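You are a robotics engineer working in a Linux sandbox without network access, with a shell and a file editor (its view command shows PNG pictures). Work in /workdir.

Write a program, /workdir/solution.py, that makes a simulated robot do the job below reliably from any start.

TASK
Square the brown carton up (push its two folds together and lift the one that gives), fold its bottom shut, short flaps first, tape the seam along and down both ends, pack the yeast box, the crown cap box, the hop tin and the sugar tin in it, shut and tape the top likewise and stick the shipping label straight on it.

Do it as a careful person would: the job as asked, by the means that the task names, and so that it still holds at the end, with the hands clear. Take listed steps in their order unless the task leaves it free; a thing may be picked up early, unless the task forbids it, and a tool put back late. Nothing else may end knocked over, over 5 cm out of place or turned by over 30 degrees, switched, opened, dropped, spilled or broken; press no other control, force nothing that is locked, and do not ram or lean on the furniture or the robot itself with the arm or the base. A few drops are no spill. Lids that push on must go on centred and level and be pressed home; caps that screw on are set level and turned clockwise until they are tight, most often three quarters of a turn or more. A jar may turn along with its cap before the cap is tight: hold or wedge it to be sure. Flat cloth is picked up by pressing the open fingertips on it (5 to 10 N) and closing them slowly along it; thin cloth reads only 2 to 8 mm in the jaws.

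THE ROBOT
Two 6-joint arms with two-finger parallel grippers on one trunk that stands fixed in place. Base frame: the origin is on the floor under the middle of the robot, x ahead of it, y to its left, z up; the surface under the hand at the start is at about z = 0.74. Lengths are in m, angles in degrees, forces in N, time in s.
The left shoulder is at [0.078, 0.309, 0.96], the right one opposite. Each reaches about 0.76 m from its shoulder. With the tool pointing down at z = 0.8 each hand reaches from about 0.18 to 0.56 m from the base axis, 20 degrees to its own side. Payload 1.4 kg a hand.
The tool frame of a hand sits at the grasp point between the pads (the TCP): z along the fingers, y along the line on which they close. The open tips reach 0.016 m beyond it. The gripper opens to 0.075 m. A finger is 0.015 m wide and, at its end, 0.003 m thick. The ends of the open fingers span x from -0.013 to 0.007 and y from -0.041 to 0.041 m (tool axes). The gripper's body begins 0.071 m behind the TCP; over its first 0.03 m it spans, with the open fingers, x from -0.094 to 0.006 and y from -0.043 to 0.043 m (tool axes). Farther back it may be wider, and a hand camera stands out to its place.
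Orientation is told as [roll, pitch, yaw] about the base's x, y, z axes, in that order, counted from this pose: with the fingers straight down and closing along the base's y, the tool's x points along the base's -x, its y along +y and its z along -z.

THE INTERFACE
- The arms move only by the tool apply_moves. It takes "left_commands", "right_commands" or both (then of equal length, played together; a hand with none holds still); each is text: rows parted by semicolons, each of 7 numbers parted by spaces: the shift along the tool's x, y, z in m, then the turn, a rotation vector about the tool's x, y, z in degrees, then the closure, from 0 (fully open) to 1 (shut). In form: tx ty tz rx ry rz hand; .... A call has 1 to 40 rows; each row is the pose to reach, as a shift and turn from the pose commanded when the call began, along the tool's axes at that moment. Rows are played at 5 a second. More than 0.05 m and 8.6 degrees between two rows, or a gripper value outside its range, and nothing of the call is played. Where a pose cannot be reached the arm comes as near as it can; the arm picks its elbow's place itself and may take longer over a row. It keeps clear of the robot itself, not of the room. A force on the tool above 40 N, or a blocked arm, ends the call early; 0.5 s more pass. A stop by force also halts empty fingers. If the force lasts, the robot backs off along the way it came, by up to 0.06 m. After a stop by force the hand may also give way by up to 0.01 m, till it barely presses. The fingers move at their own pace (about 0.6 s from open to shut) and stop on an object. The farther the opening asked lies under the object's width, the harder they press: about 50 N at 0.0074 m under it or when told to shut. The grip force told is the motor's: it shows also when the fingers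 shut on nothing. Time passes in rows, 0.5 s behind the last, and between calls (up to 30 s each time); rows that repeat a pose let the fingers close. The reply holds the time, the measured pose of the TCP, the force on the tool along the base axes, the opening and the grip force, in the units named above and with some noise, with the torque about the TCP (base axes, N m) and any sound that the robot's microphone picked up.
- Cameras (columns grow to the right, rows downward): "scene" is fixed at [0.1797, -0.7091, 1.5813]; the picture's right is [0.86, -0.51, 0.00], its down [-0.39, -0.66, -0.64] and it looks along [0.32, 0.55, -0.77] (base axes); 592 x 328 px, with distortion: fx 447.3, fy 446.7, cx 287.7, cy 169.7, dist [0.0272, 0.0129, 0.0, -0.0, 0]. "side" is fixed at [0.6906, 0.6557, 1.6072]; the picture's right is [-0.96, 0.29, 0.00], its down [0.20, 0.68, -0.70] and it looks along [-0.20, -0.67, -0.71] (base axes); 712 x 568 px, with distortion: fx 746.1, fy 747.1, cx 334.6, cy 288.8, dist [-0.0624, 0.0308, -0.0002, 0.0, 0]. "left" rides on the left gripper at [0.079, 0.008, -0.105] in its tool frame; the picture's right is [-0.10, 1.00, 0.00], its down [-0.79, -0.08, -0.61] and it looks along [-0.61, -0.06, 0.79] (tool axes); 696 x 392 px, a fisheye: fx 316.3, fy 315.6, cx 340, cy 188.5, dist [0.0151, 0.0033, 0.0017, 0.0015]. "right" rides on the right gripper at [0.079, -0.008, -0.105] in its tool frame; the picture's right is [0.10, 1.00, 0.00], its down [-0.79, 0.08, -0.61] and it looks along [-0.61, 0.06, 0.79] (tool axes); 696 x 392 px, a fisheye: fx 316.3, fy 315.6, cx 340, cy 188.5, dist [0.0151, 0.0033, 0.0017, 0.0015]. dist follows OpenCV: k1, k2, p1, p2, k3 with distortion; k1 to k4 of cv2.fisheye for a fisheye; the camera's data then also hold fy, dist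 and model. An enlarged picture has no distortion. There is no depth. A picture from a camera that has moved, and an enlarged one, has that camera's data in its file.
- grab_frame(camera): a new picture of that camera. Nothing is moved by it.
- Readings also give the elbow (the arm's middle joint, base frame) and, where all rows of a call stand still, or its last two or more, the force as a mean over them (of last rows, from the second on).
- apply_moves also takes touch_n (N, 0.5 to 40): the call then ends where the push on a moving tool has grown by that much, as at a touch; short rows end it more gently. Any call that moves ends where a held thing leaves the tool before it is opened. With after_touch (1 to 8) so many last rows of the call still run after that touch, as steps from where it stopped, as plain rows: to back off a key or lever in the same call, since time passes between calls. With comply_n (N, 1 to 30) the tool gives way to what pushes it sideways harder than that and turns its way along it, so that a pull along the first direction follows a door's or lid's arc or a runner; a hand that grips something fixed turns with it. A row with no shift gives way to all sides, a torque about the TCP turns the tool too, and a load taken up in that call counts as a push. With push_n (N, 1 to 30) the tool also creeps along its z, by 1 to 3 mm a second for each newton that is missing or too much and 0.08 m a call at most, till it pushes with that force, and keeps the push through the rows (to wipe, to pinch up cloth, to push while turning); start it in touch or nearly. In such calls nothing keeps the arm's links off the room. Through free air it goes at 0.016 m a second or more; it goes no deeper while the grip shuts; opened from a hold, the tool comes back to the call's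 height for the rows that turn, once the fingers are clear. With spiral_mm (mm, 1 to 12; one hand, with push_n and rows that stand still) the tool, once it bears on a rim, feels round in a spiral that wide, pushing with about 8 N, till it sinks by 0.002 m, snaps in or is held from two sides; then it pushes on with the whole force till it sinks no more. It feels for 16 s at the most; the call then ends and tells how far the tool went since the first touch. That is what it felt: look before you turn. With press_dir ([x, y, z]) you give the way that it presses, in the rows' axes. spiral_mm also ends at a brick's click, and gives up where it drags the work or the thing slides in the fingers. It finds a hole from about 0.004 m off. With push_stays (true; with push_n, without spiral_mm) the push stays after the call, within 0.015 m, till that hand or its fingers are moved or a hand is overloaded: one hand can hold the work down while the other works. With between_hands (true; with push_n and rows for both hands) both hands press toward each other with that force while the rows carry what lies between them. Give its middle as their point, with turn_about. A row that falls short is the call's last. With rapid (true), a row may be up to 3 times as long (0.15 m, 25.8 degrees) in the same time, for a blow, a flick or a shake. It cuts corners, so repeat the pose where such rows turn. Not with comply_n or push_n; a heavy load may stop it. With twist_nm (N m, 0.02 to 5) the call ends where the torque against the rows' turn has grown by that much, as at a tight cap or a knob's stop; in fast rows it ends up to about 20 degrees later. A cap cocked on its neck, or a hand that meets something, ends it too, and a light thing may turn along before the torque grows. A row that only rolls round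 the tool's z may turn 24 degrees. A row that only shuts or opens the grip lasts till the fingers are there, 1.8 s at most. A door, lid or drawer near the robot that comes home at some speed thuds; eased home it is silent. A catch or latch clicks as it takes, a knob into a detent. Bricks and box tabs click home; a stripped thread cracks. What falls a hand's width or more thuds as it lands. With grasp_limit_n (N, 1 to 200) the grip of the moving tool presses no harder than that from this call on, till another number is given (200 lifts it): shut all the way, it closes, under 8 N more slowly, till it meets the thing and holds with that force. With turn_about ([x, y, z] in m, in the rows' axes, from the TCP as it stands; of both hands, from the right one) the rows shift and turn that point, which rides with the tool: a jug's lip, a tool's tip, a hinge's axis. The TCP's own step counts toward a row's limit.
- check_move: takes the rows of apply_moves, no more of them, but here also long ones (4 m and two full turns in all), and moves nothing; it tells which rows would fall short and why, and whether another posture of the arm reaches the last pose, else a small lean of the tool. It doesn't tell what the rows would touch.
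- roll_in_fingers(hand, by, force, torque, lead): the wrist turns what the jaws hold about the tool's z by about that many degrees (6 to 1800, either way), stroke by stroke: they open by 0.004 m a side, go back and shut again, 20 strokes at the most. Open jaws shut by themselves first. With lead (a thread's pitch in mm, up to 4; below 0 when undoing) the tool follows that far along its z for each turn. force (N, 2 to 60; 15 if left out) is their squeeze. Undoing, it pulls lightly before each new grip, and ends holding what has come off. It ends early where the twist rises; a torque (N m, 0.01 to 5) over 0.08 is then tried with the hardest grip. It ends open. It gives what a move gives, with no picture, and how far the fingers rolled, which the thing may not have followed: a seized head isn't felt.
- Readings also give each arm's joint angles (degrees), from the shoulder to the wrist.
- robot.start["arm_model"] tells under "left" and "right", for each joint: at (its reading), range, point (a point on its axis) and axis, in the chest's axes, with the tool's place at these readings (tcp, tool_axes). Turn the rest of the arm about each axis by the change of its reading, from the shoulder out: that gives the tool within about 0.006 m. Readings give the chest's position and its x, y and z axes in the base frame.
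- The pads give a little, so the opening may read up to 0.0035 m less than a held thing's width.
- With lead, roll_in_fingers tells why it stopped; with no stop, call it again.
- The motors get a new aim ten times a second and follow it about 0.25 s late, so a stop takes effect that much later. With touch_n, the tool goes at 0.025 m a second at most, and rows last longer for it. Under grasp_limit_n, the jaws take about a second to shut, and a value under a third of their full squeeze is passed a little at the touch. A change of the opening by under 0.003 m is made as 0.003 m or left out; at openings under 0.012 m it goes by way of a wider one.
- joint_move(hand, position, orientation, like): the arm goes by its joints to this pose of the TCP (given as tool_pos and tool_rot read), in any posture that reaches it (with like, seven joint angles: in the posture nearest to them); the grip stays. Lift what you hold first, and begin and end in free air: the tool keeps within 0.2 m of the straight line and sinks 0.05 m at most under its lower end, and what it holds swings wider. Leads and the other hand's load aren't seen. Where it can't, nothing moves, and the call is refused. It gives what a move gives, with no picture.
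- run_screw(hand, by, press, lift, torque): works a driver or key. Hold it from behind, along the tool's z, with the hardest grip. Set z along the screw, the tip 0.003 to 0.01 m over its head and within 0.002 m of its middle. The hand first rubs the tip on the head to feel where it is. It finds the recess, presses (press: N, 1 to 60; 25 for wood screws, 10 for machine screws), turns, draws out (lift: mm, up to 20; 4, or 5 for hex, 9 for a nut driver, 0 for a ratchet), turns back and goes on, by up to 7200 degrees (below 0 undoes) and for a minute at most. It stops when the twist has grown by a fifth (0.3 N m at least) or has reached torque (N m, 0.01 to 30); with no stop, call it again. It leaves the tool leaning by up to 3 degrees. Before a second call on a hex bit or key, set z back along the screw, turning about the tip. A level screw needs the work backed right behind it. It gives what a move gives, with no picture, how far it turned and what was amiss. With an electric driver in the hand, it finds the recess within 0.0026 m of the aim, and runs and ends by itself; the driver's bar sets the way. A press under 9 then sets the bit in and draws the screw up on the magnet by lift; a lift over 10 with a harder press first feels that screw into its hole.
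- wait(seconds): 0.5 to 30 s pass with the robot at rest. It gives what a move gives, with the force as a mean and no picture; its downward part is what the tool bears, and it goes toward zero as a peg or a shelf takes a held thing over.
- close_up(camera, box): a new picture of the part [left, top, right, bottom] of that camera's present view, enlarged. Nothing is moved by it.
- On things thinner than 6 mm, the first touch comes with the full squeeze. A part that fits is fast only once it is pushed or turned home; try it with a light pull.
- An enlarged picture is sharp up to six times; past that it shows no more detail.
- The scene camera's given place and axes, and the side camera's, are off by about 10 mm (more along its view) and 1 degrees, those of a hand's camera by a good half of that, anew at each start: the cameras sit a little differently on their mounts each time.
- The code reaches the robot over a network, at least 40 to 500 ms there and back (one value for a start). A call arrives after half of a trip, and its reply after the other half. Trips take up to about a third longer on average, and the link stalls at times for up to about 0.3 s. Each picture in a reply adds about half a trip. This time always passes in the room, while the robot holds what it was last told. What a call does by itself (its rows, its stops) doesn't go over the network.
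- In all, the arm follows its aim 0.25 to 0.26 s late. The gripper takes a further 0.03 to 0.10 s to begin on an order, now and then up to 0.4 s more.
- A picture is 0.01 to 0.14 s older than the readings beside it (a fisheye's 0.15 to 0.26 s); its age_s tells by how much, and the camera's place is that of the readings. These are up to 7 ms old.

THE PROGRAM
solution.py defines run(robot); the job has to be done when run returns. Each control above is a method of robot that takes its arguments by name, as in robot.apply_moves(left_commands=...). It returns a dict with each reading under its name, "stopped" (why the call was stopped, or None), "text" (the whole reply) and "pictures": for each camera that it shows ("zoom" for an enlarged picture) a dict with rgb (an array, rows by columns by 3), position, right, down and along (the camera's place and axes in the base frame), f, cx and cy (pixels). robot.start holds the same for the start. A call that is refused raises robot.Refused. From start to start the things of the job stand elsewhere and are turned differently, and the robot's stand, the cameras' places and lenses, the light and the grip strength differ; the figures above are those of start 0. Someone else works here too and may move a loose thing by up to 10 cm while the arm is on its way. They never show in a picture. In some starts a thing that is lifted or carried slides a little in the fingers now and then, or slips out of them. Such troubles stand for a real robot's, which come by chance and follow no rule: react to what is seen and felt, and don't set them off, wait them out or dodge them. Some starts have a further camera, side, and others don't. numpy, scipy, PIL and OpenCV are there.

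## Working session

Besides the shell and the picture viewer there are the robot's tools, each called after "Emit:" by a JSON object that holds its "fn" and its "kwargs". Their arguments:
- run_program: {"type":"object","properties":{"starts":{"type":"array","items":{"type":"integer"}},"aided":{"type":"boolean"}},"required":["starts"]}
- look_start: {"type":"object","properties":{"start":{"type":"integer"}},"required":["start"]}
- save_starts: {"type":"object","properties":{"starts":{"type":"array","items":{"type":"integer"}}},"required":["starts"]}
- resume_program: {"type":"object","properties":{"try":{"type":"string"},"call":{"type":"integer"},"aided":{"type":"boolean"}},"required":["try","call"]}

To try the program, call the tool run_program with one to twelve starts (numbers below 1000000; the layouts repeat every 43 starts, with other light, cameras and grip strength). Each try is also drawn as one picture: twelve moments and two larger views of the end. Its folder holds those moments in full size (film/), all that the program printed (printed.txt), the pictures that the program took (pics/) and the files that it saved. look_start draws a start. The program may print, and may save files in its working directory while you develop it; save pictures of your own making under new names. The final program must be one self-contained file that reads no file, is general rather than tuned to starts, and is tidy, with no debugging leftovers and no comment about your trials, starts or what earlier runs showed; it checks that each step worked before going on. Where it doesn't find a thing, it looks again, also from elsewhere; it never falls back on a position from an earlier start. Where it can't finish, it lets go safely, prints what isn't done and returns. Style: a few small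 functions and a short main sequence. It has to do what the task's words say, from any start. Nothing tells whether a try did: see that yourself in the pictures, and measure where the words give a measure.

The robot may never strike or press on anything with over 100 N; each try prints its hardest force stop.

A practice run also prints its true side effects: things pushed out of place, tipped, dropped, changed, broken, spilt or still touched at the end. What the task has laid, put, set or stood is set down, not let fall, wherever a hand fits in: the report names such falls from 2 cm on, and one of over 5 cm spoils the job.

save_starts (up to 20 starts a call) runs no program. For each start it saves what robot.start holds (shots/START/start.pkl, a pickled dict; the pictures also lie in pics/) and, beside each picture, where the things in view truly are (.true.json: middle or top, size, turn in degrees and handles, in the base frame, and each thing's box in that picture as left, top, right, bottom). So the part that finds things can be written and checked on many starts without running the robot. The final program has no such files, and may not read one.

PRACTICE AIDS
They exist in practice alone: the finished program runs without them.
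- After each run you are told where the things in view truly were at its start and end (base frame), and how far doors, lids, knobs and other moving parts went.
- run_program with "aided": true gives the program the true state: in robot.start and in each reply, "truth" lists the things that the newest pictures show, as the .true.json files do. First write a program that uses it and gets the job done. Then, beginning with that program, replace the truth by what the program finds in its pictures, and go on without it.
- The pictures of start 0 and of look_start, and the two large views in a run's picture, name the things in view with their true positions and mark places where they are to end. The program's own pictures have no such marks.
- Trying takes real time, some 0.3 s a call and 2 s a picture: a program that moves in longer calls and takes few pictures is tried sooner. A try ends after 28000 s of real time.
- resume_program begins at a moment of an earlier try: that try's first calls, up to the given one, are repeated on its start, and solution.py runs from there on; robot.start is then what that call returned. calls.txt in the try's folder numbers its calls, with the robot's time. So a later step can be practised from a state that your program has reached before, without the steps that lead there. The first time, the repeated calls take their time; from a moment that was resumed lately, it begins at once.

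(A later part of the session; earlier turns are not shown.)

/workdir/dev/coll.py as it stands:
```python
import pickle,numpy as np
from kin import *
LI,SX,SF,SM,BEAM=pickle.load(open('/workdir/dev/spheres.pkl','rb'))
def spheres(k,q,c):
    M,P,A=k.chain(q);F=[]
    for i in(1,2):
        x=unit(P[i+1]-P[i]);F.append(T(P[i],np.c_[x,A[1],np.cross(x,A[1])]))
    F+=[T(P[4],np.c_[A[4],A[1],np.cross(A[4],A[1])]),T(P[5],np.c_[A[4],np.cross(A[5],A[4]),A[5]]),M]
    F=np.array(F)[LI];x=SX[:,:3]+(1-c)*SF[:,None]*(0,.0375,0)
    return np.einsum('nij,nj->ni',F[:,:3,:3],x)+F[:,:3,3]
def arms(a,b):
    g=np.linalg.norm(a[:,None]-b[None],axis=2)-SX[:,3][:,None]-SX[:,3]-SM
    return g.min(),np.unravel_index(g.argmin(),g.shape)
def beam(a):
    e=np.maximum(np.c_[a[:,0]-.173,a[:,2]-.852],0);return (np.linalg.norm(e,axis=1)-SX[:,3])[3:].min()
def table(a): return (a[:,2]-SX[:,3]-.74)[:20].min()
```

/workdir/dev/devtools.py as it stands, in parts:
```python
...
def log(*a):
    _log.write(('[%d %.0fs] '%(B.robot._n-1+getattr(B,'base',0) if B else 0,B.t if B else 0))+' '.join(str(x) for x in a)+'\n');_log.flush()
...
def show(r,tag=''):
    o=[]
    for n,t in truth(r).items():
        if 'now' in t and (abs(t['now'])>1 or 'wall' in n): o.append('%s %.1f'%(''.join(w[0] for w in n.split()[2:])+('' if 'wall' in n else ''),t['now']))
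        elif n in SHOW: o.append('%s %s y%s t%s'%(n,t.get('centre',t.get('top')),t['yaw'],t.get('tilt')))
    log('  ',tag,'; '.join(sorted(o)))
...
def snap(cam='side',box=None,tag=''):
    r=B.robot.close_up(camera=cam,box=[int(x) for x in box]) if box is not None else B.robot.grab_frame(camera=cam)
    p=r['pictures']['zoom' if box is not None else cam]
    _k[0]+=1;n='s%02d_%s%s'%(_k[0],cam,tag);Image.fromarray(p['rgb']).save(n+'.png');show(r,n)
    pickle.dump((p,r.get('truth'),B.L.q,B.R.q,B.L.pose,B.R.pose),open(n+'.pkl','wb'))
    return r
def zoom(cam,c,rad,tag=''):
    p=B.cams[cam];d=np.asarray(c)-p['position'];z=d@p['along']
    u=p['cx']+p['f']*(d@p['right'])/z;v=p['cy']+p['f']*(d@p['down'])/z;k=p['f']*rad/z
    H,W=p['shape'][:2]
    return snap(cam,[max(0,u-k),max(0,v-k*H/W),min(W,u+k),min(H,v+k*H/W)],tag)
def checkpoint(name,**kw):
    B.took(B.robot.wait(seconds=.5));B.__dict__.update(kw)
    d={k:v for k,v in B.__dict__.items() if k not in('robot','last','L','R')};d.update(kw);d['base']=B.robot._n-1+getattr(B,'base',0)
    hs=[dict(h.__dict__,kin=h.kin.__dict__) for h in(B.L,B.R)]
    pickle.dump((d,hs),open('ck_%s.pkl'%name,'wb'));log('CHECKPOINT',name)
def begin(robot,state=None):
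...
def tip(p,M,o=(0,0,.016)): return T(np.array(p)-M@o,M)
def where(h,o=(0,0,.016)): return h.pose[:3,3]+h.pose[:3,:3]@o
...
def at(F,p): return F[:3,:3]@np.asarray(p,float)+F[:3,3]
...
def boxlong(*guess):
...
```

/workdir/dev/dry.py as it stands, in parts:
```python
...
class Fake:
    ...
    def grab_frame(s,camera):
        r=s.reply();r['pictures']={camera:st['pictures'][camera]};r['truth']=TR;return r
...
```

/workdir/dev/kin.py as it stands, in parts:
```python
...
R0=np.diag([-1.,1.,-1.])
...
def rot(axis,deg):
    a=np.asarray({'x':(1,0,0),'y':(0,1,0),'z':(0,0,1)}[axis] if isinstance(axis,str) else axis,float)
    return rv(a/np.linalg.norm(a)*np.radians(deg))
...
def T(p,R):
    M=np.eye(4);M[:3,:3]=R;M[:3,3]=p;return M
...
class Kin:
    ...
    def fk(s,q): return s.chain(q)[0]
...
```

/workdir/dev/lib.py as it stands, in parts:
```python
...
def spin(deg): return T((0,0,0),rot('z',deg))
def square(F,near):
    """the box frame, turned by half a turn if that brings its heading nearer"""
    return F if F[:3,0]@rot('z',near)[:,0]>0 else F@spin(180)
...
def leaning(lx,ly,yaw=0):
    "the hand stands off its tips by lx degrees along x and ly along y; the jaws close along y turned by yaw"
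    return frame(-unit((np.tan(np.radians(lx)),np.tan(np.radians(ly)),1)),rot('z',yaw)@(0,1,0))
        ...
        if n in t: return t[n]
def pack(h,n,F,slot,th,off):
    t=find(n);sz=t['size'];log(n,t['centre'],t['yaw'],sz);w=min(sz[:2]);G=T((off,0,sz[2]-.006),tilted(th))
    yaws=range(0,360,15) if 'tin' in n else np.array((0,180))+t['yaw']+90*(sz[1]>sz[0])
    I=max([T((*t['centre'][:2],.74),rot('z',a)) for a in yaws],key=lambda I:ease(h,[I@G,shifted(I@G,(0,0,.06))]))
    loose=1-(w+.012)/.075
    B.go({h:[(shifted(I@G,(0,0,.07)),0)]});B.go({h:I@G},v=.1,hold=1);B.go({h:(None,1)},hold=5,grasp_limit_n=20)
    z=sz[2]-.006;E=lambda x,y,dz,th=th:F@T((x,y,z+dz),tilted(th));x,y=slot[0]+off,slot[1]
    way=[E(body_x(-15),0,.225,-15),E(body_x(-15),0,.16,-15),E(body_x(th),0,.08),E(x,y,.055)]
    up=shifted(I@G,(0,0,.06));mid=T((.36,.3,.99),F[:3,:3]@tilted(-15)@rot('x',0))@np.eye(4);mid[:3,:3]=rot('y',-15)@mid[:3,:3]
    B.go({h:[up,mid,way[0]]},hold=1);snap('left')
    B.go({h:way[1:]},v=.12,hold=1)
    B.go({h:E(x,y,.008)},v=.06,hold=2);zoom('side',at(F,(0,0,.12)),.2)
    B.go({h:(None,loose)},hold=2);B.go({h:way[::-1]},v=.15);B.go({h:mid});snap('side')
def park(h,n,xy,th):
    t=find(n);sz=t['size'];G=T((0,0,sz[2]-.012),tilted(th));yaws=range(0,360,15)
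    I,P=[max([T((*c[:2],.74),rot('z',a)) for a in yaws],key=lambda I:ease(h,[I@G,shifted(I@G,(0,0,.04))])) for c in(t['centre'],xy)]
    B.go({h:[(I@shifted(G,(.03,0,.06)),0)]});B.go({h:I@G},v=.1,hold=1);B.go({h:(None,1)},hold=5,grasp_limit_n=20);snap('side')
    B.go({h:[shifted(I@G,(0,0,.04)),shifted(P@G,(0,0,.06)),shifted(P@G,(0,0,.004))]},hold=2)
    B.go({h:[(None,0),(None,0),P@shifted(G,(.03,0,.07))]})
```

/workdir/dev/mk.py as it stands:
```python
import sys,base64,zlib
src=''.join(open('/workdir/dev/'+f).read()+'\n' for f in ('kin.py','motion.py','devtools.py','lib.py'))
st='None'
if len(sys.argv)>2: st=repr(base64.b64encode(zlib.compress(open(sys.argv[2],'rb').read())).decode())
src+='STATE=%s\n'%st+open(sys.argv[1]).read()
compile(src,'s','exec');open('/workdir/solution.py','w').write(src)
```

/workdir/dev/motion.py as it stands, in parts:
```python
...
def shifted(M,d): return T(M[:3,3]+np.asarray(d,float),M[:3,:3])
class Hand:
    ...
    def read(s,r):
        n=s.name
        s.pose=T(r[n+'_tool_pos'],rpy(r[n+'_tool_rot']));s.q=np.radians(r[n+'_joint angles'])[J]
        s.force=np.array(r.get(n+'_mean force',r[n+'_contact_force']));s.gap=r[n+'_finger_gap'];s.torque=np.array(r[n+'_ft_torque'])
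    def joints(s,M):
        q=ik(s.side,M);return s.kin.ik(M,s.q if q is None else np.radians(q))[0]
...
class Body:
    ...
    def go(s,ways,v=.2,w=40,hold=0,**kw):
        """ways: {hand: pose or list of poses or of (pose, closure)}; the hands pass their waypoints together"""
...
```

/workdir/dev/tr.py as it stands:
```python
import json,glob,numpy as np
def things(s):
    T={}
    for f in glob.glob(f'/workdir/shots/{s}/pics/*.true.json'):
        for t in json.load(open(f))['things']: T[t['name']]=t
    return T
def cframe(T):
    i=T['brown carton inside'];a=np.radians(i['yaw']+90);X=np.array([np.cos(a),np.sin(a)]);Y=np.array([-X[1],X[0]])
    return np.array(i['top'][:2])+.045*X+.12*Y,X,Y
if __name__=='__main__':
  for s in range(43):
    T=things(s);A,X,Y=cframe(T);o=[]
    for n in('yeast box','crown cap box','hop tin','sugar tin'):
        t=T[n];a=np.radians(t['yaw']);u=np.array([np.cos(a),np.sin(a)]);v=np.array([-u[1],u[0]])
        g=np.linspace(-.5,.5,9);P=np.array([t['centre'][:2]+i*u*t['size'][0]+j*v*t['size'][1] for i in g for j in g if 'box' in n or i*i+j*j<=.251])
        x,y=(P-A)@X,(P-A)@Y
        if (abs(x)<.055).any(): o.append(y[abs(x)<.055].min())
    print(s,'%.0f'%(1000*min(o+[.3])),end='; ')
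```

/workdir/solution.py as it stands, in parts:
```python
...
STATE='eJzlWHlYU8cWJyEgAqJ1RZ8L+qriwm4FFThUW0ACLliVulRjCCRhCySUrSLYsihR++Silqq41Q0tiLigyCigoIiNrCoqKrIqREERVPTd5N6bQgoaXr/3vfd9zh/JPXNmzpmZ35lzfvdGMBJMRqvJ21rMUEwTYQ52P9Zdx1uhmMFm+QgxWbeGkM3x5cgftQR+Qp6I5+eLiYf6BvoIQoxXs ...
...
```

```bash
cd /workdir/dev
cat >> lib.py <<'E'
def hinge(F,deg,half,z,along=0):
    "frame on a flap's hinge: y the way it folds (deg from the box's x), z up"
    return F@spin(deg-90)@T((along,-half,z),np.eye(3))
def on_flap(Hg,M,a,r=.066,o=(0,0,.012)):
    return tip(at(Hg,(0,r*np.sin(np.radians(a)),r*np.cos(np.radians(a)))),M,o)
def flap_angle(h,Hg,o=(0,0,.012)):
    p=at(np.linalg.inv(Hg),where(h,o));return np.degrees(np.arctan2(p[1],p[2])),np.hypot(*p[1:])
def led(h,G): return h.kin.fk(h.joints(G)+h.joints(h.cmd)-h.q)
def fold(jobs,a0,step=20,r=.066,cam='side'):
    "jobs: hand, hinge, tool axes, last angle"
    B.go({h:[(shifted(on_flap(Hg,M,a0,r),(0,0,.06)),1),on_flap(Hg,M,a0,r)] for h,Hg,M,e in jobs})
    for i in range(16):
        A={h:flap_angle(h,Hg)[0] for h,Hg,M,e in jobs};todo=[j for j in jobs if A[j[0]]<j[3]-4 and np.linalg.norm(j[0].force)<16]
        log('   a,r',*['%.0f %.0f'%tuple(np.multiply(flap_angle(h,Hg),(1,1000))) for h,Hg,M,e in jobs]);show(B.robot.grab_frame(camera=cam))
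        if not todo: break
        a=min(A[j[0]] for j in todo)+step
        B.go({h:led(h,on_flap(Hg,M,min(max(a,A[h]),e),r)) for h,Hg,M,e in todo},v=.1,hold=1)
    snap(cam)
def unfold(jobs,a1=30,r=.066):
    B.go({h:[on_flap(Hg,M,a,r) for a in np.linspace(flap_angle(h,Hg)[0],a1,4)]+[shifted(on_flap(Hg,M,a1,r),(0,0,.05))] for h,Hg,M,e in jobs},v=.15)
def rest(*hs): B.go({h:T((.33,h.side*.27,.98),rot('y',-20)@R0) for h in hs})
E
python3 - <<'E'
s=open('lib.py').read()
s=s.replace("def pack(h,n,F,slot,th,off):","def pack(h,n,F,slot,th,off,push=0):").replace("    B.go({h:E(x,y,.008)},v=.06,hold=2);zoom('side',at(F,(0,0,.12)),.2)\n    B.go({h:(None,loose)},hold=2);B.go({h:way[::-1]},v=.15)","    B.go({h:[E(x,y,.011),E(x+push,y,.011),E(x+push,y,.007)]},v=.06,hold=2);zoom('side',at(F,(0,0,.12)),.2)\n    B.go({h:(None,loose)},hold=2);B.go({h:[E(x+push-.005,y,.05)]+way[-2::-1]},v=.15)").replace("B.go({h:[up,mid,way[0]]},hold=1);snap('left')","B.go({h:[up,mid,way[0]]},hold=1)")
open('lib.py','w').write(s)
E
cat > e26.py <<'E'
def run(robot):
    B=begin(robot,STATE);L,R=B.L,B.R;SHOW[:]=[];H=.1055
    F=square(boxlong(.392,.037,89),90)
    jobs=[(h,hinge(F,-90*h.side,-.085,H-.002),F[:3,:3]@leaning(36*h.side,0,180*(h is L)),35) for h in(L,R)]
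    B.go({h:shifted(on_flap(Hg,M,-20),(0,h.side*.1,.06)) for h,Hg,M,e in jobs})
    fold(jobs,-20);unfold(jobs,-15);rest(L,R);snap('side')
    checkpoint('a');SHOW[:]=['yeast box','crown cap box','hop tin','sugar tin']
    park(L,'hop tin',(.54,.42),-45)
    for n,slot,th,off,push in(('yeast box',(.045,.034),5,-.022,0),('crown cap box',(.043,-.034),5,-.02,0),('hop tin',(-.035,.034),-15,0,.022),('sugar tin',(-.033,-.034),-15,0,.022)):
        F=square(boxlong(.392,.037,89),90);pack(L,n,F,slot,th,off,push)
    checkpoint('b');SHOW[:]=[]
    F=square(boxlong(.392,.037,89),90)
    jobs=[(h,hinge(F,90+90*h.side,.127,.0995),F[:3,:3]@leaning(32*h.side,0,180*(h is L)),e) for h,e in((L,110),(R,148))]
    fold(jobs,-20);unfold(jobs);rest(L,R);snap('side');boxlong(.392,.037,89)
    checkpoint('c')
E
python3 mk.py e26.py ../runs/046_start12/ck_a.pkl; python3 dry.py 12 .383 .035 -5 | cut -c1-150
```

```text
call 49 left SHORT 0.23075214126628266 27 27 [   0.   67.   35.   76.   79. -118.] [0.682 0.282 0.844]
call 50 left SHORT 0.2299469469056365 1 5 [   1.   69.   35.   75.   80. -118.] [0.682 0.282 0.827]
call 51 left SHORT 0.22955235293105114 4 6 [   1.   74.   35.   75.   83. -118.] [0.682 0.282 0.774]
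call 52 left SHORT 0.2302558099604873 2 40 [   0.   68.   35.   76.   80. -118.] [0.682 0.282 0.834]
dry ok: 98 calls, 164 s
```

```bash
cd /workdir; ls; ls dev runs | head -120
```

```text
dev
last.sh
lg.sh
m.png
mont.py
pics
runs
shots
solution.py
start0
summ.py
dev:
aik.py
coll.py
devtools.py
dry.py
e1.py
e10.py
e11.py
e12.py
e13.py
e14.py
e15.py
e16.py
e17.py
e18.py
e19.py
e2.py
e20.py
e21.py
e22.py
e23.py
e24.py
e25.py
e26.py
e3.py
e4.py
e5.py
e6.py
e7.py
e8.py
e9.py
fit2.py
fitcoll.py
kin.py
lay.py
lay2.py
lay3.py
lay4.py
lib.py
mk.py
motion.py
rect.py
spheres.pkl
t0.py
tr.py
w2.py
w3.py
w4.py
w5.py
w6.py
w7.py
w8.py
ws.py

runs:
004_start3
005_start15
005_start27
005_start29
006_start8
007_start8
008_start8
009_start8
010_start8
011_start38
012_start5
013_start38
014_start5
015_start5
016_start5
017_start5
018_start5
019_start5
020_start5
021_start5
022_start5
023_start12
024_start12
025_start12
026_start12
027_start12
028_start12
029_start12
030_start12
031_start12
032_start12
033_start12
034_start12
035_start12
036_start12
037_start12
038_start12
039_start12
040_start12
041_start12
042_start12
043_start12
044_start12
045_start12
046_start12
047_start12
048_start12
049_start12
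```

```bash
cd /workdir/dev; cat kin.py motion.py
```

```text
import numpy as np
from scipy.spatial.transform import Rotation as Rot
R0=np.diag([-1.,1.,-1.])
def rv(v): return Rot.from_rotvec(np.asarray(v,float)).as_matrix()
def rot(axis,deg):
    a=np.asarray({'x':(1,0,0),'y':(0,1,0),'z':(0,0,1)}[axis] if isinstance(axis,str) else axis,float)
    return rv(a/np.linalg.norm(a)*np.radians(deg))
def logr(R): return Rot.from_matrix(R).as_rotvec()
def rpy(r): return Rot.from_euler('xyz',r,degrees=True).as_matrix()@R0
def to_rpy(R):
    import warnings
    with warnings.catch_warnings():
        warnings.simplefilter('ignore')
        return Rot.from_matrix(R@R0).as_euler('xyz',degrees=True)
def T(p,R):
    M=np.eye(4);M[:3,:3]=R;M[:3,3]=p;return M
def unit(v):
    v=np.asarray(v,float);return v/np.linalg.norm(v)
def frame(z,y):
    z=unit(z);y=np.asarray(y,float);y=unit(y-z*(y@z));return np.c_[np.cross(y,z),y,z]
J=[0,1,3,4,5,6]
def skew(a): return np.array([[0,-a[2],a[1]],[a[2],0,-a[0]],[-a[1],a[0],0]])
class Kin:
    def __init__(s,start,hand):
        m=start['arm_model'][hand];c=np.array(start['chest position'])
        s.q0=np.radians(m['at'])[J];s.lim=np.radians(m['range'])[J]
        s.pt=np.array(m['point'])[J]+c;s.ax=np.array([unit(m['axis'][j]) for j in J])
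        u,_,v=np.linalg.svd(np.array(m['tool_axes']).T)
        s.T0=T(np.array(m['tcp'])+c,u@v)
        s.K=[skew(a) for a in s.ax];s.K2=[k@k for k in s.K]
    def chain(s,q):
        R=np.eye(3);t=np.zeros(3);P=[];A=[]
        for i in range(6):
            P.append(R@s.pt[i]+t);A.append(R@s.ax[i])
            d=q[i]-s.q0[i];Ri=np.eye(3)+np.sin(d)*s.K[i]+(1-np.cos(d))*s.K2[i]
            t=t+R@(s.pt[i]-Ri@s.pt[i]);R=R@Ri
        return T(R@s.T0[:3,3]+t,R@s.T0[:3,:3]),np.array(P),np.array(A)
    def fk(s,q): return s.chain(q)[0]
    def ik(s,M,q=None,it=40):
        q=s.q0.copy() if q is None else np.array(q,float)
        for _ in range(it):
            F,P,A=s.chain(q)
            e=np.r_[M[:3,3]-F[:3,3],.2*logr(M[:3,:3]@F[:3,:3].T)]
            if e@e<1e-9:break
            Jm=np.r_[np.cross(A,F[:3,3]-P).T,.2*A.T]
            d=Jm.T@np.linalg.solve(Jm@Jm.T+1e-4*np.eye(6),e)
            q=np.clip(q+d*min(1,.5/np.abs(d).max()),s.lim[:,0],s.lim[:,1])
        return q,np.linalg.norm(e)
import re,math
LIM=np.array([[-148,173],[-88,118],[2,175],[-88,88],[2,178],[-118,118.]])
def ik(side,M):
    """side +1 left, -1 right -> joint angles in degrees (None if too far)"""
    x,z=M[:3,0],M[:3,2];W=M[:3,3]-.1664*z-.044*x-(.06,.3*side,.96)
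    a=math.atan2(W[1],W[0]);c,s=math.cos(a),math.sin(a)
    zr,zn=z[0]*c+z[1]*s,-z[0]*s+z[1]*c;p=math.atan2(-z[2],zr)
    r,h=math.hypot(W[0],W[1])-.02-.074*math.cos(p),W[2]+.074*math.sin(p)
    k=(r*r+h*h-.264**2-.25224**2)/(2*.264*.25224)
    if abs(k)>1: return None
    e=math.acos(k);q2=math.atan2(r,h)-math.atan2(.25224*math.sin(e),.264+.25224*k);q3=e+.24017
    x0=np.array((-math.sin(p)*c,-math.sin(p)*s,-math.cos(p)))
    q=np.degrees((-side*a,q2,q3,p-q2-q3+math.pi/2,math.acos(max(-1,min(1,-side*zn))),side*math.atan2(x0@M[:3,1],x0@x)))
    q[3]=(q[3]+180)%360-180;return q
def margin(q):
    return -99 if q is None else min((q-LIM[:,0])[[1,2,3,5]].min(),(LIM[:,1]-q)[[1,2,3,5]].min(),q[2]-25,q[4]-12,168-q[4])
def between(A,B,t):
    return T(A[:3,3]+t*(B[:3,3]-A[:3,3]),A[:3,:3]@rv(t*logr(A[:3,:3].T@B[:3,:3])))
def apart(A,B):
    return np.linalg.norm(A[:3,3]-B[:3,3]),np.degrees(np.linalg.norm(logr(A[:3,:3].T@B[:3,:3])))
def shifted(M,d): return T(M[:3,3]+np.asarray(d,float),M[:3,:3])
class Hand:
    def __init__(s,start,name):
        s.name=name;s.kin=Kin(start,name);s.read(start);s.cmd=s.pose.copy();s.shut=0.
    def read(s,r):
        n=s.name
        s.pose=T(r[n+'_tool_pos'],rpy(r[n+'_tool_rot']));s.q=np.radians(r[n+'_joint angles'])[J]
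        s.force=np.array(r.get(n+'_mean force',r[n+'_contact_force']));s.gap=r[n+'_finger_gap'];s.torque=np.array(r[n+'_ft_torque'])
    def joints(s,M):
        q=ik(s.side,M);return s.kin.ik(M,s.q if q is None else np.radians(q))[0]
    def line(s,A,B):
        """t -> pose on a straight way from A to B; wide turns go the way that the joints allow"""
        if apart(A,B)[1]<50: return (lambda t:between(A,B,t)),apart(A,B)
        a,b=s.joints(A),s.joints(B);Ms=[T(between(A,B,t)[:3,3],s.kin.fk(a+t*(b-a))[:3,:3]) for t in np.linspace(0,1,9)];Ms[0],Ms[-1]=A,B
        return (lambda t:between(Ms[min(7,int(t*8))],Ms[min(7,int(t*8))+1],t*8-min(7,int(t*8)))),(apart(A,B)[0],8*max(apart(*m)[1] for m in zip(Ms,Ms[1:])))
    @property
    def side(s): return 1 if s.name=='left' else -1
class Body:
    def __init__(s,robot):
        s.robot=robot;s.L=Hand(robot.start,'left');s.R=Hand(robot.start,'right');s.t=0
    def took(s,r):
        s.L.read(r);s.R.read(r);s.t=r['time_s'];s.last=r;return r
    def play(s,tracks,**kw):
        """tracks: {hand: [(pose, closure), ...]} one entry a row"""
        n=max(len(t) for t in tracks.values())
        tracks={h:t+[t[-1]]*(n-len(t)) for h,t in tracks.items()}
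        for a in range(0,n,40):
            args={}
            for h,t in tracks.items():
                inv=np.linalg.inv(h.cmd);rows=[]
                for M,c in t[a:a+40]:
                    D=inv@M;rows.append(' '.join('%.5f'%v for v in (*D[:3,3],*np.degrees(logr(D[:3,:3])),c)))
                args[h.name+'_commands']=';'.join(rows)
            r=s.took(s.robot.apply_moves(**args,**kw))
            m=re.search(r'stopped in row (\d+)',r['text'])
            for h,t in tracks.items():
                part=t[a:a+40]
                if 'is now the measured one' in r['text'] or h.name+' hand out of reach' in r['text']: h.cmd=h.pose.copy();h.shut=part[int(m.group(1))-1 if m else -1][1]
                elif r['stopped'] and m:
                    line=[h.cmd]+[M for M,_ in part[:int(m.group(1))]]
                    c=[between(A,B,u) for A,B in list(zip(line,line[1:]))[-4:] for u in np.linspace(0,1,11)]
                    h.cmd=min(c,key=lambda M:np.dot(apart(M,h.pose),(1,.003)));h.shut=part[int(m.group(1))-1][1]
                else: h.cmd,h.shut=part[-1]
            for h in (s.L,s.R):
                if r['stopped'] and h not in tracks and 'stopped in row' in r['text']: h.cmd=h.pose.copy()
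            log('play',n,kw or '',*[x for h in tracks for x in (h.name[0],h.pose[:3,3],'err',(h.pose[:3,3]-h.cmd[:3,3])*1000//1,'%.1fdeg'%apart(h.pose,h.cmd)[1],'F',h.force.round(1),'gap',h.gap,'q',np.degrees(h.q).round().astype(int))],*extra(r))
            if r['stopped']: return r['stopped']
    def go(s,ways,v=.2,w=40,hold=0,**kw):
        """ways: {hand: pose or list of poses or of (pose, closure)}; the hands pass their waypoints together"""
        ways={h:[p if isinstance(p,tuple) else (p,None) for p in (ps if isinstance(ps,list) else [ps])] for h,ps in ways.items()}
        n=max(len(p) for p in ways.values())
        at={h:(h.cmd,h.shut) for h in ways};tracks={h:[] for h in ways}
        for i in range(n):
            to={}
            for h,p in ways.items():
                M,c=p[min(i,len(p)-1)];to[h]=(at[h][0] if M is None else M,at[h][1] if c is None else c)
            ln={h:h.line(at[h][0],to[h][0]) for h in ways}
            k=max(1,*[int(np.ceil(max(np.divide(ln[h][1],(min(v,.24)/5,min(w,42)/5)))-1e-6)) for h in ways])
            for h in ways: tracks[h]+=[(ln[h][0]((j+1)/k),to[h][1]) for j in range(k)]
            at=to
        for h in ways: tracks[h]+=[at[h]]*hold
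        return s.play(tracks,**kw)
    def jump(s,h,M,like=None):
        kw={} if like is None else {'like':[float(x) for x in np.insert(np.degrees(like),2,0)]}
        s.took(s.robot.joint_move(hand=h.name,position=[float(x) for x in M[:3,3]],orientation=[float(x) for x in to_rpy(M[:3,:3])],**kw));h.cmd=M.copy()
        log('jump',h.name,h.pose[:3,3],np.degrees(h.q).round())
KP=np.array([80,80,80,12,12,12.])
def loaded(h,G,F,at=(0,0,.012)):
    """the pose to command so that the hand stands at G while it pushes with F at the tool point `at`"""
    q=h.joints(G);M,P,A=h.kin.chain(q)
    return h.kin.fk(q+np.cross(A,M[:3,3]+M[:3,:3]@at-P)@np.asarray(F,float)/KP)
```

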